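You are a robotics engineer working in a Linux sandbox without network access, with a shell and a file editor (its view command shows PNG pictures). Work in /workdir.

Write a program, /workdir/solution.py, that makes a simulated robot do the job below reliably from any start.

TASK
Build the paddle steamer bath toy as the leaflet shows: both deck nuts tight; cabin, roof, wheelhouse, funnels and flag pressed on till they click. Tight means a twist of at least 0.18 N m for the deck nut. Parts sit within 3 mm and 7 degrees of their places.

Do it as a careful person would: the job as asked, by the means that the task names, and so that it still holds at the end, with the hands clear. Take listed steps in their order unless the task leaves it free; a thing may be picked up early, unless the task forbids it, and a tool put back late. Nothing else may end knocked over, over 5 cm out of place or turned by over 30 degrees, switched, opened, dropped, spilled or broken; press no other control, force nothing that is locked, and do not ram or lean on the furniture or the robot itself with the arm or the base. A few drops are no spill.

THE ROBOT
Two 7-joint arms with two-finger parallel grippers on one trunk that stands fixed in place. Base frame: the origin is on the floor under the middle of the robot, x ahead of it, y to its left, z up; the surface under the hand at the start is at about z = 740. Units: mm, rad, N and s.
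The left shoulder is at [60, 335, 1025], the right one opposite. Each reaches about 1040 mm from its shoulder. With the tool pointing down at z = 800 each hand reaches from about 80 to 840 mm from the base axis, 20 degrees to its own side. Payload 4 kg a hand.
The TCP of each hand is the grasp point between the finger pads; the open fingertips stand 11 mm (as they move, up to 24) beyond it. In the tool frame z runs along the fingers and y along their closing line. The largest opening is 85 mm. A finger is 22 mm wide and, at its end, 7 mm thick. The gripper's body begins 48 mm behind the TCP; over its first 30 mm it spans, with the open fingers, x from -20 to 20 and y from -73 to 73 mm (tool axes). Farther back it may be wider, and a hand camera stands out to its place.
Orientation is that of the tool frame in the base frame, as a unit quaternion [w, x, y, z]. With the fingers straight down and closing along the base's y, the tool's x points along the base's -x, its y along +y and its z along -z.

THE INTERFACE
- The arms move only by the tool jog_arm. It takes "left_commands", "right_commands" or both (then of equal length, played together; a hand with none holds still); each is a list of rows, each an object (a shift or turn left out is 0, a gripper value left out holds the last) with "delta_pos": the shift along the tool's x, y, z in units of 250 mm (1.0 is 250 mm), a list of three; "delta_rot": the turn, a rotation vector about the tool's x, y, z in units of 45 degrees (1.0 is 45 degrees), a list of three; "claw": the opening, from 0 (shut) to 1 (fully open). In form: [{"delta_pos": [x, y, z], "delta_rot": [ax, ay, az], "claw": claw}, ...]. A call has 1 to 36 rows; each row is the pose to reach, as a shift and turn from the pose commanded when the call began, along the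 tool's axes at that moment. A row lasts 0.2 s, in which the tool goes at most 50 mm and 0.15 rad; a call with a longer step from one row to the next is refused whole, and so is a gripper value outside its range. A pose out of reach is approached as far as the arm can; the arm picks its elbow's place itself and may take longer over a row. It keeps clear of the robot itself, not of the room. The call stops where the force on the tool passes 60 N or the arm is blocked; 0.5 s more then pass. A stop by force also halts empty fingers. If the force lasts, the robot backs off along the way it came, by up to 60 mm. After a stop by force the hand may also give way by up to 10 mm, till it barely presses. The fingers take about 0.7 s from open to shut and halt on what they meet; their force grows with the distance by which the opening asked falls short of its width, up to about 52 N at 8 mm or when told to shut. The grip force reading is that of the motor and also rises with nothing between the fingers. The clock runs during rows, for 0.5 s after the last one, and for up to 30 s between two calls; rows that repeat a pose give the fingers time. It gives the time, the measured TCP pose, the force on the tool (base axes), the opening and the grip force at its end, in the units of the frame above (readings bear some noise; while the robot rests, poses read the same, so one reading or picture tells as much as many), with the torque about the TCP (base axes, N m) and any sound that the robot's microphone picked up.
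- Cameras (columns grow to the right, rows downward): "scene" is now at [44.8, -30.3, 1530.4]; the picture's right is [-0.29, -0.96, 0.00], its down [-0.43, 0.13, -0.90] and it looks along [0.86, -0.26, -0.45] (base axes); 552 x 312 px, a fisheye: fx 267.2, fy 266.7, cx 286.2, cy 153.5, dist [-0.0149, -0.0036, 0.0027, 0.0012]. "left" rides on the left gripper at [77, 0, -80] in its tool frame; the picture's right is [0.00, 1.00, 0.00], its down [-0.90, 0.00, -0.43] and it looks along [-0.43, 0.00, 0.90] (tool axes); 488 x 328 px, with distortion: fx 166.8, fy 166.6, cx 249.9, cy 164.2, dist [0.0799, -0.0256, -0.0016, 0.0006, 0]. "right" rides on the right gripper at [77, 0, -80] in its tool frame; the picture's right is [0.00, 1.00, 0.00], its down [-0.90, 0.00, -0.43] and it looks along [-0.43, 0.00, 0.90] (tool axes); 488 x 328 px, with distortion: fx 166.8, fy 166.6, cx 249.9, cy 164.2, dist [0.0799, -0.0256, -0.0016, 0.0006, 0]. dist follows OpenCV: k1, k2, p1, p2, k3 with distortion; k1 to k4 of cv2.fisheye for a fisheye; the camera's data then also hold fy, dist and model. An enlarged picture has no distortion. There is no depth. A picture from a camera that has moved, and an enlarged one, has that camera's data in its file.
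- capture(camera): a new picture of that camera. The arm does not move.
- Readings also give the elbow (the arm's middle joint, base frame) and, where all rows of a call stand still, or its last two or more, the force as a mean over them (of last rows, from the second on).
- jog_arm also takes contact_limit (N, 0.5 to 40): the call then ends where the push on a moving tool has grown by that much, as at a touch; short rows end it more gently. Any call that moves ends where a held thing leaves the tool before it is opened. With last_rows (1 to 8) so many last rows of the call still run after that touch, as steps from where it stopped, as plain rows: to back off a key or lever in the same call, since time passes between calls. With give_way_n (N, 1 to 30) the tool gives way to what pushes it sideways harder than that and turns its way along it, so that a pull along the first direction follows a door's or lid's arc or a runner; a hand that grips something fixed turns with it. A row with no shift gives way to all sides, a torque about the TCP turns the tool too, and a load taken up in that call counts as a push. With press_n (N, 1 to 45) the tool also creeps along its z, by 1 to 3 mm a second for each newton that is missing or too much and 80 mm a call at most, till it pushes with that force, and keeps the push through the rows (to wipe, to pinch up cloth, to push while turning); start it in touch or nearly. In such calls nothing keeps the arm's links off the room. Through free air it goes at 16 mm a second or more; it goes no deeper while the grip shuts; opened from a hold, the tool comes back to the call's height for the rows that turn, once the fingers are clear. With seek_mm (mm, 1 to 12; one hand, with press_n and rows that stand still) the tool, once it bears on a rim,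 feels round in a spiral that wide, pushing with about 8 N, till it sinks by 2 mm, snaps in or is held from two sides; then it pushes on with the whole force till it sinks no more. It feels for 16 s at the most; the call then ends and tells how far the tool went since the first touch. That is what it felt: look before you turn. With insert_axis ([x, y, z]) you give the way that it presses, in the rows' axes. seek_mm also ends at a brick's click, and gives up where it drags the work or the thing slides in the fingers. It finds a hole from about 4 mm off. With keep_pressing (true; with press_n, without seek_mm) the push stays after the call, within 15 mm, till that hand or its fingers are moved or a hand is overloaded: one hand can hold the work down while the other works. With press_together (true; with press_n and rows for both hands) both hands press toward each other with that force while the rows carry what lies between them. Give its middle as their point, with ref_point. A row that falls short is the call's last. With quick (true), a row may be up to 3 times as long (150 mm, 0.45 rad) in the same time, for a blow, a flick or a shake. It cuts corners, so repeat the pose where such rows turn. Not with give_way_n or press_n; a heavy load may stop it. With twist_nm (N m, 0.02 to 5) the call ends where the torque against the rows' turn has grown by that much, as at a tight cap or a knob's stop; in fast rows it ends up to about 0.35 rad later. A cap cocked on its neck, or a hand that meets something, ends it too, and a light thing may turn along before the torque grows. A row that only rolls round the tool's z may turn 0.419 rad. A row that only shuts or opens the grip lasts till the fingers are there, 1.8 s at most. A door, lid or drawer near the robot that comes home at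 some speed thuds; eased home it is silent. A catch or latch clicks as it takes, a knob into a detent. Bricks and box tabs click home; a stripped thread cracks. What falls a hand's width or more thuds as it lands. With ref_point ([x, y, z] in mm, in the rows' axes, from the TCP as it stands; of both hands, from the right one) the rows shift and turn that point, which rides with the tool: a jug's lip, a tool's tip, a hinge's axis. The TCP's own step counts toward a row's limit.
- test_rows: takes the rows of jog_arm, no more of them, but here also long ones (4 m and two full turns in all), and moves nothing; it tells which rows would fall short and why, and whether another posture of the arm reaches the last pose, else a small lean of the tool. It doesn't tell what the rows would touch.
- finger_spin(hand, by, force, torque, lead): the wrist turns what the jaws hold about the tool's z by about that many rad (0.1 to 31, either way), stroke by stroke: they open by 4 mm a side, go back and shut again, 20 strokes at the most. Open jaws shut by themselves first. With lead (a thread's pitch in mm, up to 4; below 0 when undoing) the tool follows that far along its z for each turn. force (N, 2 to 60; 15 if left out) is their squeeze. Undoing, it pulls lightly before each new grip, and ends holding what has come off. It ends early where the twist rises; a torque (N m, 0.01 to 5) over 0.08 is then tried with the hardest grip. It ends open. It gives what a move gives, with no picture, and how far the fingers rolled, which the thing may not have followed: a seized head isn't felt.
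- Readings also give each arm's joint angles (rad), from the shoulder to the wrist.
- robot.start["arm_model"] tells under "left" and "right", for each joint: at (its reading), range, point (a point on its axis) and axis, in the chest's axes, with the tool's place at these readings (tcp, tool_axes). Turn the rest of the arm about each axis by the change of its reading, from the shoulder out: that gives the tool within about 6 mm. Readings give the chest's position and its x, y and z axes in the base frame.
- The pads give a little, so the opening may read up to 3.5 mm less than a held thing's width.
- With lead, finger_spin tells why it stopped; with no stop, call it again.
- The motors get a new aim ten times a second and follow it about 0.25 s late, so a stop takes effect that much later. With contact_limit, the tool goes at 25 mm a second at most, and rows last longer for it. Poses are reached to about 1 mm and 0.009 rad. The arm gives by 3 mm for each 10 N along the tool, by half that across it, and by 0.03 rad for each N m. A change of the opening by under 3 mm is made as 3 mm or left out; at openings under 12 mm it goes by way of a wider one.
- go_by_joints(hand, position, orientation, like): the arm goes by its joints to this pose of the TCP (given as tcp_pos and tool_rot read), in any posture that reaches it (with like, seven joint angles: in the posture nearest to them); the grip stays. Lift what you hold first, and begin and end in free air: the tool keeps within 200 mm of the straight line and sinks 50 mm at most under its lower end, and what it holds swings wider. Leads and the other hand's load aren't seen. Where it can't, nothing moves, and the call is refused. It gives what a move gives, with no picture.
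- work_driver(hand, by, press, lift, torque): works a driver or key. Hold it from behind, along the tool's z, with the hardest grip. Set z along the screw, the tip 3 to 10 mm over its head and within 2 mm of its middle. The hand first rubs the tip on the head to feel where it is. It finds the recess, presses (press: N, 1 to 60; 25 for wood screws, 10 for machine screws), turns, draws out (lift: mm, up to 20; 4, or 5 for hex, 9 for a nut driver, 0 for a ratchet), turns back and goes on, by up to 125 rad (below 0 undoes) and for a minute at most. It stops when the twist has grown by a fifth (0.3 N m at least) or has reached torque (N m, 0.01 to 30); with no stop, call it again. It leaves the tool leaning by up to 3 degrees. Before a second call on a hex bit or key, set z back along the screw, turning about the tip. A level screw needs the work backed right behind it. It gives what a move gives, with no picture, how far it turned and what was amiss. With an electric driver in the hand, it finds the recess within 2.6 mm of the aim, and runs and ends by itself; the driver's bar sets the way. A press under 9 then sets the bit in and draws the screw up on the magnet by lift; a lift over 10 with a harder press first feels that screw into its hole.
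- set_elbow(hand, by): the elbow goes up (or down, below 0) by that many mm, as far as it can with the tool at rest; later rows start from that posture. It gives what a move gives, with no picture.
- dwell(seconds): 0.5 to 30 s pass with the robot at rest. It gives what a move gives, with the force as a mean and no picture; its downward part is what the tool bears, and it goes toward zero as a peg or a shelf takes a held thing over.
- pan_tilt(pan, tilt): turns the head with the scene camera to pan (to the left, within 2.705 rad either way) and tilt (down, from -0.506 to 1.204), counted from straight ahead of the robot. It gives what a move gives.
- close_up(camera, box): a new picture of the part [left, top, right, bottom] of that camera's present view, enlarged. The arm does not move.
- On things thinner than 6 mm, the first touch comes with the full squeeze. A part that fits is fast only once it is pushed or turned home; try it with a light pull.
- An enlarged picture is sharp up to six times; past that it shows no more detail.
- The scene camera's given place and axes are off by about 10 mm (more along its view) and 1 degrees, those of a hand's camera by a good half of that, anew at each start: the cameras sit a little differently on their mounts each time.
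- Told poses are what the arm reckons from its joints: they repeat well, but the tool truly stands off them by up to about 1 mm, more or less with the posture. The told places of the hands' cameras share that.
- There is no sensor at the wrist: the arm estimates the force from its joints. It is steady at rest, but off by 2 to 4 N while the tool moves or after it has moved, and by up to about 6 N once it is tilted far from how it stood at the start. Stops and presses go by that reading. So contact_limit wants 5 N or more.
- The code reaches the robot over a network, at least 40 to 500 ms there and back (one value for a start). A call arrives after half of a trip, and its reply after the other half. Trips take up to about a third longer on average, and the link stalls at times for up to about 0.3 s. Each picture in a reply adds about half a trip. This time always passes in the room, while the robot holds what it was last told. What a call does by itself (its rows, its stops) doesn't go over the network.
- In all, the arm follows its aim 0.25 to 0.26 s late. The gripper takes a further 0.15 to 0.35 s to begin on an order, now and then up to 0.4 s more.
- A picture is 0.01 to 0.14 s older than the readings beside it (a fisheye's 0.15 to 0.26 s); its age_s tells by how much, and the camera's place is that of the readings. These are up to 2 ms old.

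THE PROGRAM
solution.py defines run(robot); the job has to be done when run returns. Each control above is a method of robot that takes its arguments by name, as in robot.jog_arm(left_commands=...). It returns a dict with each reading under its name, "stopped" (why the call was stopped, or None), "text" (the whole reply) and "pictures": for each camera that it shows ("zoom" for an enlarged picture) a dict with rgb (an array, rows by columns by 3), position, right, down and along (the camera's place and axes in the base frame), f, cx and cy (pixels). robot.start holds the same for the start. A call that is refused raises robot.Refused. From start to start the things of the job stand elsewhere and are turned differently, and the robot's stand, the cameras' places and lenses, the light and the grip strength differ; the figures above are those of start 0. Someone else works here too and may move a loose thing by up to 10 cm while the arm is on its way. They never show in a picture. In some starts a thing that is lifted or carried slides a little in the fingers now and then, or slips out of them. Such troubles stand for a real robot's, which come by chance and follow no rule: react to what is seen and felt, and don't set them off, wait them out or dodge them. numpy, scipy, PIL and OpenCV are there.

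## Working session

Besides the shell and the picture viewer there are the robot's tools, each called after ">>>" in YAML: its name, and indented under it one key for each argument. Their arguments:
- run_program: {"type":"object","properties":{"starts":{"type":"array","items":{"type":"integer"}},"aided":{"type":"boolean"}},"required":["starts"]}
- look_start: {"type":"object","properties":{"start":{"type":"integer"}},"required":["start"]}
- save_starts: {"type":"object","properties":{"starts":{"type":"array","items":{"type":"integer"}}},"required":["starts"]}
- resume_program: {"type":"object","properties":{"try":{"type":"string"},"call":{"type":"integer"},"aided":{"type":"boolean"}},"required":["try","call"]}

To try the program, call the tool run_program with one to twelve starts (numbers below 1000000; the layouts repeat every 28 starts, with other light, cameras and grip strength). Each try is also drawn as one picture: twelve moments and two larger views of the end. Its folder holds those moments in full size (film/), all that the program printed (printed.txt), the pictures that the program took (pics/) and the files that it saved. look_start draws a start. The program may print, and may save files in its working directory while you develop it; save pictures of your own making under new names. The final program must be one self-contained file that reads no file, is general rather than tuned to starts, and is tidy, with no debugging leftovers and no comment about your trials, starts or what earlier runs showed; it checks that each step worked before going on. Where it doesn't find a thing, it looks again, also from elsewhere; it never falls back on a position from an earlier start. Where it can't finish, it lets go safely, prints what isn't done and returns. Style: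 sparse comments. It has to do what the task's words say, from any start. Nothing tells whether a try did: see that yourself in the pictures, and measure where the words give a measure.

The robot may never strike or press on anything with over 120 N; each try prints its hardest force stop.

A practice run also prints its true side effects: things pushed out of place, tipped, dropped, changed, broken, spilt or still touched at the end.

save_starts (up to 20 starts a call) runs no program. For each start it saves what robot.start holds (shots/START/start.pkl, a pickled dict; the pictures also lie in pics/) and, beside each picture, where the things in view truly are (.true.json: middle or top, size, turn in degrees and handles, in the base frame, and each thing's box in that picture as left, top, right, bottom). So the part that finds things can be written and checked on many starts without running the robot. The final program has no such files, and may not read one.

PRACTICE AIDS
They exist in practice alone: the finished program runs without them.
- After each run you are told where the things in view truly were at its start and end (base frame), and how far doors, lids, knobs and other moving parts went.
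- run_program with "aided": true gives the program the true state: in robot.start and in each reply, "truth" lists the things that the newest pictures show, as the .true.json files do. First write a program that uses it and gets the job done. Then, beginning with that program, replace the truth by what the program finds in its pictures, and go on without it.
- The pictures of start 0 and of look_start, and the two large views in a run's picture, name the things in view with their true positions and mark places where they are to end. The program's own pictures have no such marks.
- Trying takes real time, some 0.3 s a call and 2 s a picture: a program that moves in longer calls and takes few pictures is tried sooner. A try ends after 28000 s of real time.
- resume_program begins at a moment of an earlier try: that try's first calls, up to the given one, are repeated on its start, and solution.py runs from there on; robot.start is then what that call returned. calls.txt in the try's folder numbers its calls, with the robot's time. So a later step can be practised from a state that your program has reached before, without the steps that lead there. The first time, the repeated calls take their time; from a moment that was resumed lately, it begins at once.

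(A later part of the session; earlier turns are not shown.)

View /workdir/pics/m.png

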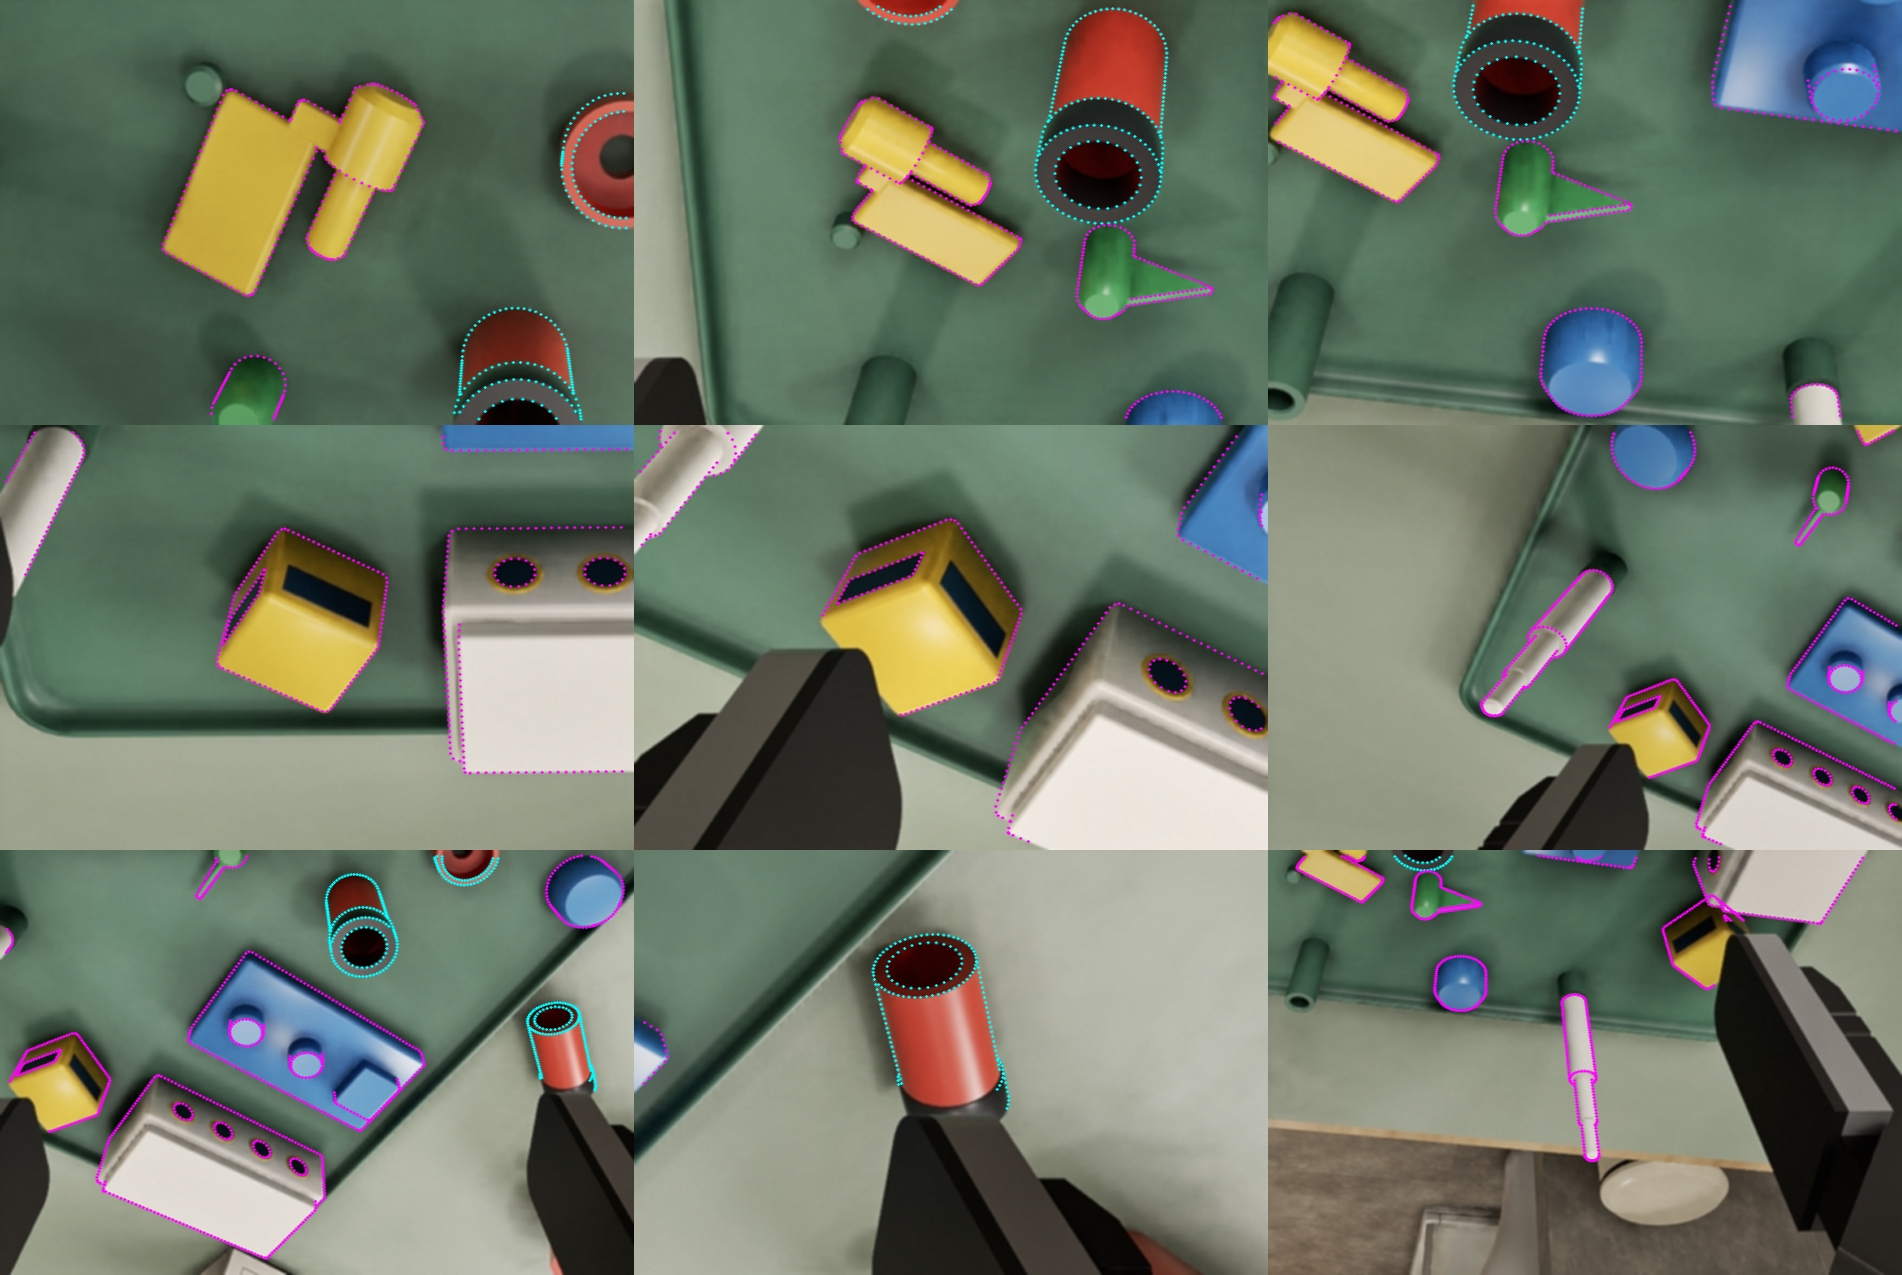

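```bash
cd /workdir && ls && cat src/a_geom.py && cat src/c_vision.py
```

```text
an1.py
cal1.pkl
cal1.py
cal2.py
cal3.pkl
cal3.py
exp
mos.py
pics
rect.py
runs
shape.json
shapes.py
shots
showlog.py
solution.py
src
start0
tab.py
"""Builds the paddle steamer bath toy with two arms.

Every part has a model made of convex solids. The models serve to find the parts in the
pictures, to measure them on the table and in the fingers, and to plan clear grasps.
"""
import functools
import itertools

import cv2
import numpy as np
from scipy.spatial import ConvexHull
from scipy.spatial.transform import Rotation

inv = np.linalg.inv
norm = np.linalg.norm


# ---------------------------------------------------------------- poses

def shift(x=0.0, y=0.0, z=0.0):
    pose = np.eye(4)
    pose[:3, 3] = x, y, z
    return pose


def twist(vector):
    """Pose from three shifts (mm) and a rotation vector (rad)."""
    pose = shift(*vector[:3])
    pose[:3, :3] = cv2.Rodrigues(np.array(vector[3:6], float))[0]
    return pose


def untwist(pose):
    return np.r_[pose[:3, 3], Rotation.from_matrix(pose[:3, :3]).as_rotvec()]


def rx(degrees):
    return twist([0, 0, 0, np.radians(degrees), 0, 0])


def ry(degrees):
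    return twist([0, 0, 0, 0, np.radians(degrees), 0])


def rz(degrees):
    return twist([0, 0, 0, 0, 0, np.radians(degrees)])


def apply(pose, points):
    return np.asarray(points, float) @ pose[:3, :3].T + pose[:3, 3]


def unit(v):
    return v / np.maximum(norm(v, axis=-1, keepdims=True), 1e-12)


def wrap(degrees):
    return (degrees + 180) % 360 - 180


def heading(v):
    return np.degrees(np.arctan2(v[1], v[0]))


def angle(a, b):
    return np.degrees(np.arccos(np.clip(np.dot(a, b), -1, 1)))


def lean(pose):
    return angle(pose[:3, 2], [0, 0, 1])


def turn_between(a, b):
    return np.degrees(np.arccos(np.clip((np.sum(a[:3, :3] * b[:3, :3]) - 1) / 2, -1, 1)))


def ramp(x, low, high):
    return np.clip((x - low) / (high - low), 0, 1)


# ---------------------------------------------------------------- models

def box(x0, x1, y0, y1, z0, z1, bevel=0.0):
    corners = np.array(list(itertools.product((x0, x1), (y0, y1), (z0, z1))), float)
    if not bevel:
        return corners
    inward = np.sign(corners.mean(0) - corners) * bevel
    return np.vstack([corners + inward * (1 - axis) for axis in np.eye(3)])


def ring(radius, z, x=0.0, y=0.0, sides=28):
    a = np.arange(sides) * 2 * np.pi / sides
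    return np.c_[x + radius * np.cos(a), y + radius * np.sin(a), np.full(sides, float(z))]


def lathe(profile, x=0.0, y=0.0):
    return np.vstack([ring(radius, z, x, y) for radius, z in profile])


def rod(radius, z0, z1, x=0.0, y=0.0):
    return lathe([(radius, z0), (radius, z1)], x, y)


def level(outline, z):
    return np.c_[outline, np.full(len(outline), float(z))]


class Model:
    """Convex solids, each (colour, corners), and marks, each (colour, loop).

    A mark is the rim of a hole or a patch. It runs anticlockwise as seen from outside,
    and its colour is the one around it. A solid without a colour is not looked for in pictures.
    """

    def __init__(self, solids, marks=(), spacing=2.0):
        self.solids = solids
        self.marks = marks
        self.corners = np.vstack([points for _, points in solids])
        hulls = [ConvexHull(points) for _, points in solids]
        planes = [h.equations[np.unique(h.equations.round(4) + 0.0, axis=0, return_index=True)[1]] for h in hulls]
        self.planes = np.vstack(planes)
        self.first = np.cumsum([0] + [len(p) for p in planes[:-1]])
        self.centre = (self.corners.min(0) + self.corners.max(0)) / 2
        self.radius = norm(self.corners - self.centre, axis=1).max()
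        self._sample_edges(hulls, spacing)
        self.cloud = self._sample_faces(hulls, max(3.0, spacing))

    def _sample_edges(self, hulls, spacing):
        edges = []
        for (colour, points), hull in zip(self.solids, hulls):
            normals = hull.equations[:, :3]
            for i, k in zip(*np.nonzero(hull.neighbors > np.arange(len(normals))[:, None])):
                j = hull.neighbors[i, k]
                if normals[i] @ normals[j] < 0.9995:
                    edges.append((*points[np.delete(hull.simplices[i], k)], normals[i], normals[j], colour, False))
        for colour, loop in self.marks:
            normal = unit(np.cross(loop[1] - loop[0], loop[2] - loop[1]))
            for a, b in zip(loop, np.roll(loop, -1, 0)):
                edges.append((a, b, normal, unit(np.cross(normal, b - a)), colour, True))
        a, b, n1, n2, colour, mark = map(np.array, zip(*edges))
        count = np.maximum(1, np.round(norm(b - a, axis=1) / spacing)).astype(int)
        i = np.repeat(np.arange(len(a)), count)
        points = a[i] + (b - a)[i] * np.concatenate([(np.arange(n) + 0.5) / n for n in count])[:, None]
        exposed = np.ones(len(i), bool)
        for n, other in ((n1[i], n2[i]), (n2[i], n1[i])):
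            inward = unit(n * np.sum(n * other, 1, keepdims=True) - other)
            exposed &= self.distance(points + 0.3 * inward + 0.05 * n) > 0.01
        keep = (exposed | mark[i]) & np.array([c is not None for c in colour])[i]
        i = i[keep]
        self.points, self.tangents = points[keep], unit(b - a)[i]
        self.n1, self.n2, self.colours, self.is_mark = n1[i], n2[i], colour[i], mark[i]
        self.sharp = np.sum(self.n1 * self.n2, 1) < 0.5

    def _sample_faces(self, hulls, spacing):
        cloud = [self.corners]
        for hull in hulls:
            for a, b, c in hull.points[hull.simplices]:
                u, v = np.meshgrid(np.linspace(0, 1, 2 + int(norm(b - a) / spacing)),
                                   np.linspace(0, 1, 2 + int(norm(c - a) / spacing)))
                inside = u + v <= 1.001
                cloud.append(a + np.outer(u[inside], b - a) + np.outer(v[inside], c - a))
        cloud = np.vstack(cloud)
        return cloud[np.unique(np.round(cloud / spacing), axis=0, return_index=True)[1]]

    def distance(self, points):
        """Lower bound of each point's distance from the model, below zero inside it."""
        heights = points @ self.planes[:, :3].T + self.planes[:, 3]
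        return np.maximum.reduceat(heights, self.first, axis=1).min(1)

    def hides(self, points, eye, grow=-0.03):
        heights = points @ self.planes[:, :3].T + self.planes[:, 3] - grow
        rates = (eye - points) @ self.planes[:, :3].T + 1e-9
        t = -heights / rates
        enter = np.maximum.reduceat(np.where(rates < 0, t, 0), self.first, axis=1)
        leave = np.minimum.reduceat(np.where(rates > 0, t, 1), self.first, axis=1)
        return (np.maximum(enter, 0) < np.minimum(leave, 1)).any(1)

    def edges_seen(self, eye):
        """Indices of the edge samples seen from eye, and which of them are outlines."""
        sight = unit(eye - self.points)
        d1, d2 = np.sum(sight * self.n1, 1), np.sum(sight * self.n2, 1)
        outline = (d1 * d2 < 0) & ~self.is_mark
        crease = np.where(self.is_mark, d1 > 0.15, self.sharp & (np.minimum(d1, d2) > 0.15))
        i = np.nonzero(outline | crease)[0]
        i = i[~self.hides(self.points[i], eye)]
        return i, outline[i]


def tip(opening):
    """How far the fingertips stand beyond the TCP."""
    return np.sqrt(57 ** 2 - (opening / 2 - 6) ** 2) - 33


@functools.lru_cache(None)
def gripper(opening):
    y, z = opening / 2, tip(opening)
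    finger = [box(-11, 11, y, y + 7, z - 37.5, z), box(-9, 9, y + 1, y + 13.5, z - 42, z - 6),
              box(-14, 14, y + 1, y + 32, z - 62, z - 42),
              np.vstack([box(-14, 14, y + 18, y + 32, z - 55, z - 43), box(-14, 14, 48 + y / 5, 64 + y / 5, -85, -62)]),
              np.vstack([box(-20, 20, y + 1, y + 15, z - 48, z - 36), box(-20, 20, 5, 22, -80, -70)])]
    body = [np.vstack([box(-20, 20, -25, 25, -80, -62), box(-24, 24, -44, 44, -100, -82)]), rod(40, -140, -93),
            rod(47, -350, -138), box(-58, -33, -22, 22, -122, -77), box(35, 102, -17, 17, -120, -82),
            box(35, 88, -48, 48, -168, -133)]
    return Model([(None, p) for p in finger + [p * [1, -1, 1] for p in finger] + body], spacing=12)


# ---------------------------------------------------------------- measuring in pictures

def colour_map(rgb, name):
    """How well each pixel (0 to 1) suits a paint."""
    r, g, b = np.moveaxis(rgb, -1, 0)
    top = np.maximum(np.maximum(r, g), b)
    scale = top + 20
    spread = (top - np.minimum(np.minimum(r, g), b)) / scale
    if name == "red":
        return ramp((r - np.maximum(g, b)) / scale, 0.10, 0.26) * ramp((g - b) / (np.abs(r - b) + 1), 0.45, 0.3)
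    if name == "blue":
        return ramp((b - r) / scale, 0.12, 0.3) * ramp((b - g) / scale, 0.0, 0.08)
    if name == "yellow":
        return ramp((np.minimum(r, g) - b) / scale, 0.2, 0.34) * ramp((r - g) / scale, -0.05, 0.0)
    if name == "green":
        lead = g - np.maximum(r, b)
        return ramp(lead / np.sqrt(scale), 2.9, 4.0)
    if name == "tray":
        return ramp((g - r) / scale, 0.09, 0.17) * ramp((g - b) / scale, 0.0, 0.06)
    if name == "cream":
        return ramp((r - b) / scale, 0.04, 0.1) * ramp((r - g) / scale, -0.015, 0.01) * ramp((r - g) / scale, 0.22, 0.14) * ramp(top, 70, 120)
    if name == "white":
        return ramp(spread, 0.14, 0.07) * ramp((g - (r + b) / 2) / scale, 0.06, 0.03) * ramp(top, 80, 150)
    if name == "grey":
        return ramp(spread, 0.2, 0.1) * ramp((g - (r + b) / 2) / scale, 0.06, 0.02) * ramp(top, 210, 160)
    return ramp(spread, 0.3, 0.15) * ramp(top, 130, 80)


class View:
    """An undistorted picture and the pose of its camera."""

    def __init__(self, picture, mount=np.eye(4), gains=1.0):
        axes = Rotation.from_matrix(np.c_[picture["right"], picture["down"], picture["along"]])
        self.told = twist(np.r_[picture["position"], axes.as_rotvec()])
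        self.pose = self.told @ mount
        self.f = picture["f"]
        self.middle = np.array([picture["cx"], picture["cy"]])
        self.rgb = cv2.GaussianBlur((picture["rgb"] * gains).astype(np.float32), (0, 0), 0.7)
        self.lab = cv2.cvtColor(np.minimum(self.rgb / 255, 1), cv2.COLOR_RGB2Lab)
        self.size = np.array(self.rgb.shape[1::-1])
        self.blockers = []
        self._maps = {}

    def colour(self, name):
        if name not in self._maps:
            self._maps[name] = colour_map(self.rgb, name).astype(np.float32)
        return self._maps[name]

    def local(self, points):
        return (points - self.pose[:3, 3]) @ self.pose[:3, :3]

    def project(self, points):
        p = self.local(points)
        return p[..., :2] / np.maximum(p[..., 2:], 1.0) * self.f + self.middle

    def on_level(self, pixels, z):
        flat = (np.asarray(pixels, float) - self.middle) / self.f
        rays = flat @ self.pose[:3, :2].T + self.pose[:3, 2]
        return self.pose[:3, 3] + rays * (z - self.pose[2, 3]) / np.minimum(rays[..., 2:], -1e-3)

    def shows(self, points, others=(), border=4):
        pixels = self.project(points)
        seen = ((pixels > border) & (pixels < self.size - 1 - border)).all(1)
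        for model, pose in [*self.blockers, *others]:
            back = inv(pose)
            eye, p = apply(back, self.pose[:3, 3]), apply(back, points)
            near = seen & (norm(np.cross(model.centre - eye, unit(p - eye)), axis=1) < model.radius + 1)
            if near.any():
                seen[near] = ~model.hides(p[near], eye + 30 * unit(p[near] - eye), 0.6)
        return seen


def sample(image, pixels):
    pixels = pixels.astype(np.float32)
    return cv2.remap(image, pixels[..., 0], pixels[..., 1], cv2.INTER_LINEAR, borderMode=cv2.BORDER_REPLICATE)


class Edges:
    """For each model edge that a view should show, the picture's edge within reach (mm) of it."""

    def __init__(self, view, model, pose, reach, others=()):
        eye = view.pose[:3, 3]
        i, outline = model.edges_seen(apply(inv(pose), eye))
        world = apply(pose, model.points[i])
        across = np.cross(model.tangents[i] @ pose[:3, :3].T, unit(eye - world))
        keep = view.shows(world, others) & (norm(across, axis=1) > 0.3)
        self.view, self.index, self.points = view, i[keep], model.points[i[keep]]
        self.count = len(self.index)
        if self.count:
            i, world, across = i[keep], world[keep], across[keep]
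            outward = np.where(model.is_mark[i, None], model.n2[i], model.n1[i] + model.n2[i]) @ pose[:3, :3].T
            across *= np.sign(np.sum(across * outward, 1, keepdims=True) + 1e-9)
            self.normals = unit((across @ view.pose[:3, :3])[:, :2])
            self.mm = np.median(view.local(world)[:, 2]) / view.f
            self._search(view.project(world), model.colours[i], outline[keep] | model.is_mark[i], max(reach / self.mm, 2.0))

    def _search(self, pixels, colours, outline, reach):
        step = max(1.0, reach / 24)
        n = int(np.ceil(reach / step)) + 3
        offsets = np.arange(-n, n + 1) * step
        lines = pixels[:, None] + offsets[None, :, None] * self.normals[:, None]
        along = (self.normals[:, ::-1] * [1, -1])[:, None]
        lab = sum(sample(self.view.lab, lines + k * along) for k in (-1.5, 0, 1.5)) / 3
        paint = np.zeros(lines.shape[:2], np.float32)
        for name in set(colours):
            paint[colours == name] = sample(self.view.colour(name), lines[colours == name])
        slope = norm(lab[:, 2:] - lab[:, :-2], axis=2)
        before, here, after = slope[:, 1:-3], slope[:, 2:-2], slope[:, 3:-1]
        inside, outside = (paint[:, :-6] + paint[:, 1:-5]) / 2, (paint[:, 5:-1] + paint[:, 6:]) / 2
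        suits = np.where(outline[:, None], 0.2 + 0.3 * inside + 0.5 * np.maximum(inside - outside, -0.2),
                         0.1 + 0.3 * np.minimum(inside, outside))
        strength = here ** 2 / (here ** 2 + 25) * (0.7 + 0.3 * ramp(here, 5, 40)) * suits * ((here >= before) & (here > after))
        offsets = offsets[3:-3]
        best = (np.arange(len(pixels)), np.argmax(strength * np.exp(-0.7 * (offsets / reach) ** 2), axis=1))
        fine = 0.5 * (after - before)[best] / np.maximum((2 * here - before - after)[best], 1e-6)
        self.pixels = pixels + self.normals * (offsets[best[1]] + step * np.clip(fine, -0.5, 0.5))[:, None]
        self.weights = strength[best]

    def errors(self, pose, camera=None):
        """Misfits in pixels, their gradients by the points' camera coordinates, and those."""
        camera = self.view.pose if camera is None else camera
        p = apply(inv(camera) @ pose, self.points)
        flat = p[:, :2] / p[:, 2:]
        misfit = np.sum((flat * self.view.f + self.view.middle - self.pixels) * self.normals, 1)
        gradient = np.c_[self.normals, -np.sum(flat * self.normals, 1)] * self.view.f / p[:, 2:]
        return misfit, gradient, p


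class Fit:
    """A pose fitted to views. slack: how far (mm, degrees) it may leave the guess, in the axes of frame."""

    def __init__(self, model, guess, views, slack, reach=6.0, others=(), frame=np.eye(4)):
        slack = np.r_[slack[:3], np.radians(slack[3:])]
        pivot = frame.copy()
        pivot[:3, 3] = apply(guess, model.centre)
        start = inv(pivot) @ guess
        change = np.zeros(6)
        self.pose, self.support, self.count = guess, 0.0, 0
        for span in np.r_[reach, np.geomspace(reach, 0.8, 2 + int(np.log2(reach)))]:
            found = [e for e in (Edges(v, model, self.pose, span, others) for v in views) if e.count]
            if not found:
                return
            for soft in (0.5, 0.3, 0.2, 0.15):
                normal, pull = np.diag(slack ** -2.0), change * slack ** -2.0
                for edges in found:
                    misfit, gradient, _ = edges.errors(self.pose)
                    gradient = gradient @ edges.view.pose[:3, :3].T @ pivot[:3, :3]
                    arms = apply(twist(change) @ start, edges.points) - change[:3]
                    jacobian = np.c_[gradient, np.cross(arms, gradient)]
                    scale = max(soft * span / edges.mm, 0.6)
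                    weights = edges.weights / (1 + (misfit / scale / 1.5) ** 2) ** 2 / scale ** 2
                    normal += jacobian.T @ (jacobian * weights[:, None])
                    pull += jacobian.T @ (misfit * weights)
                change = change - np.linalg.solve(normal, pull)
                self.pose = pivot @ twist(change) @ start
        agree = np.concatenate([(np.abs(e.errors(self.pose)[0]) < max(1.0, 0.35 / e.mm)) * ramp(e.weights, 0.02, 0.12) for e in found])
        self.support, self.count = agree.mean(), len(agree)
```

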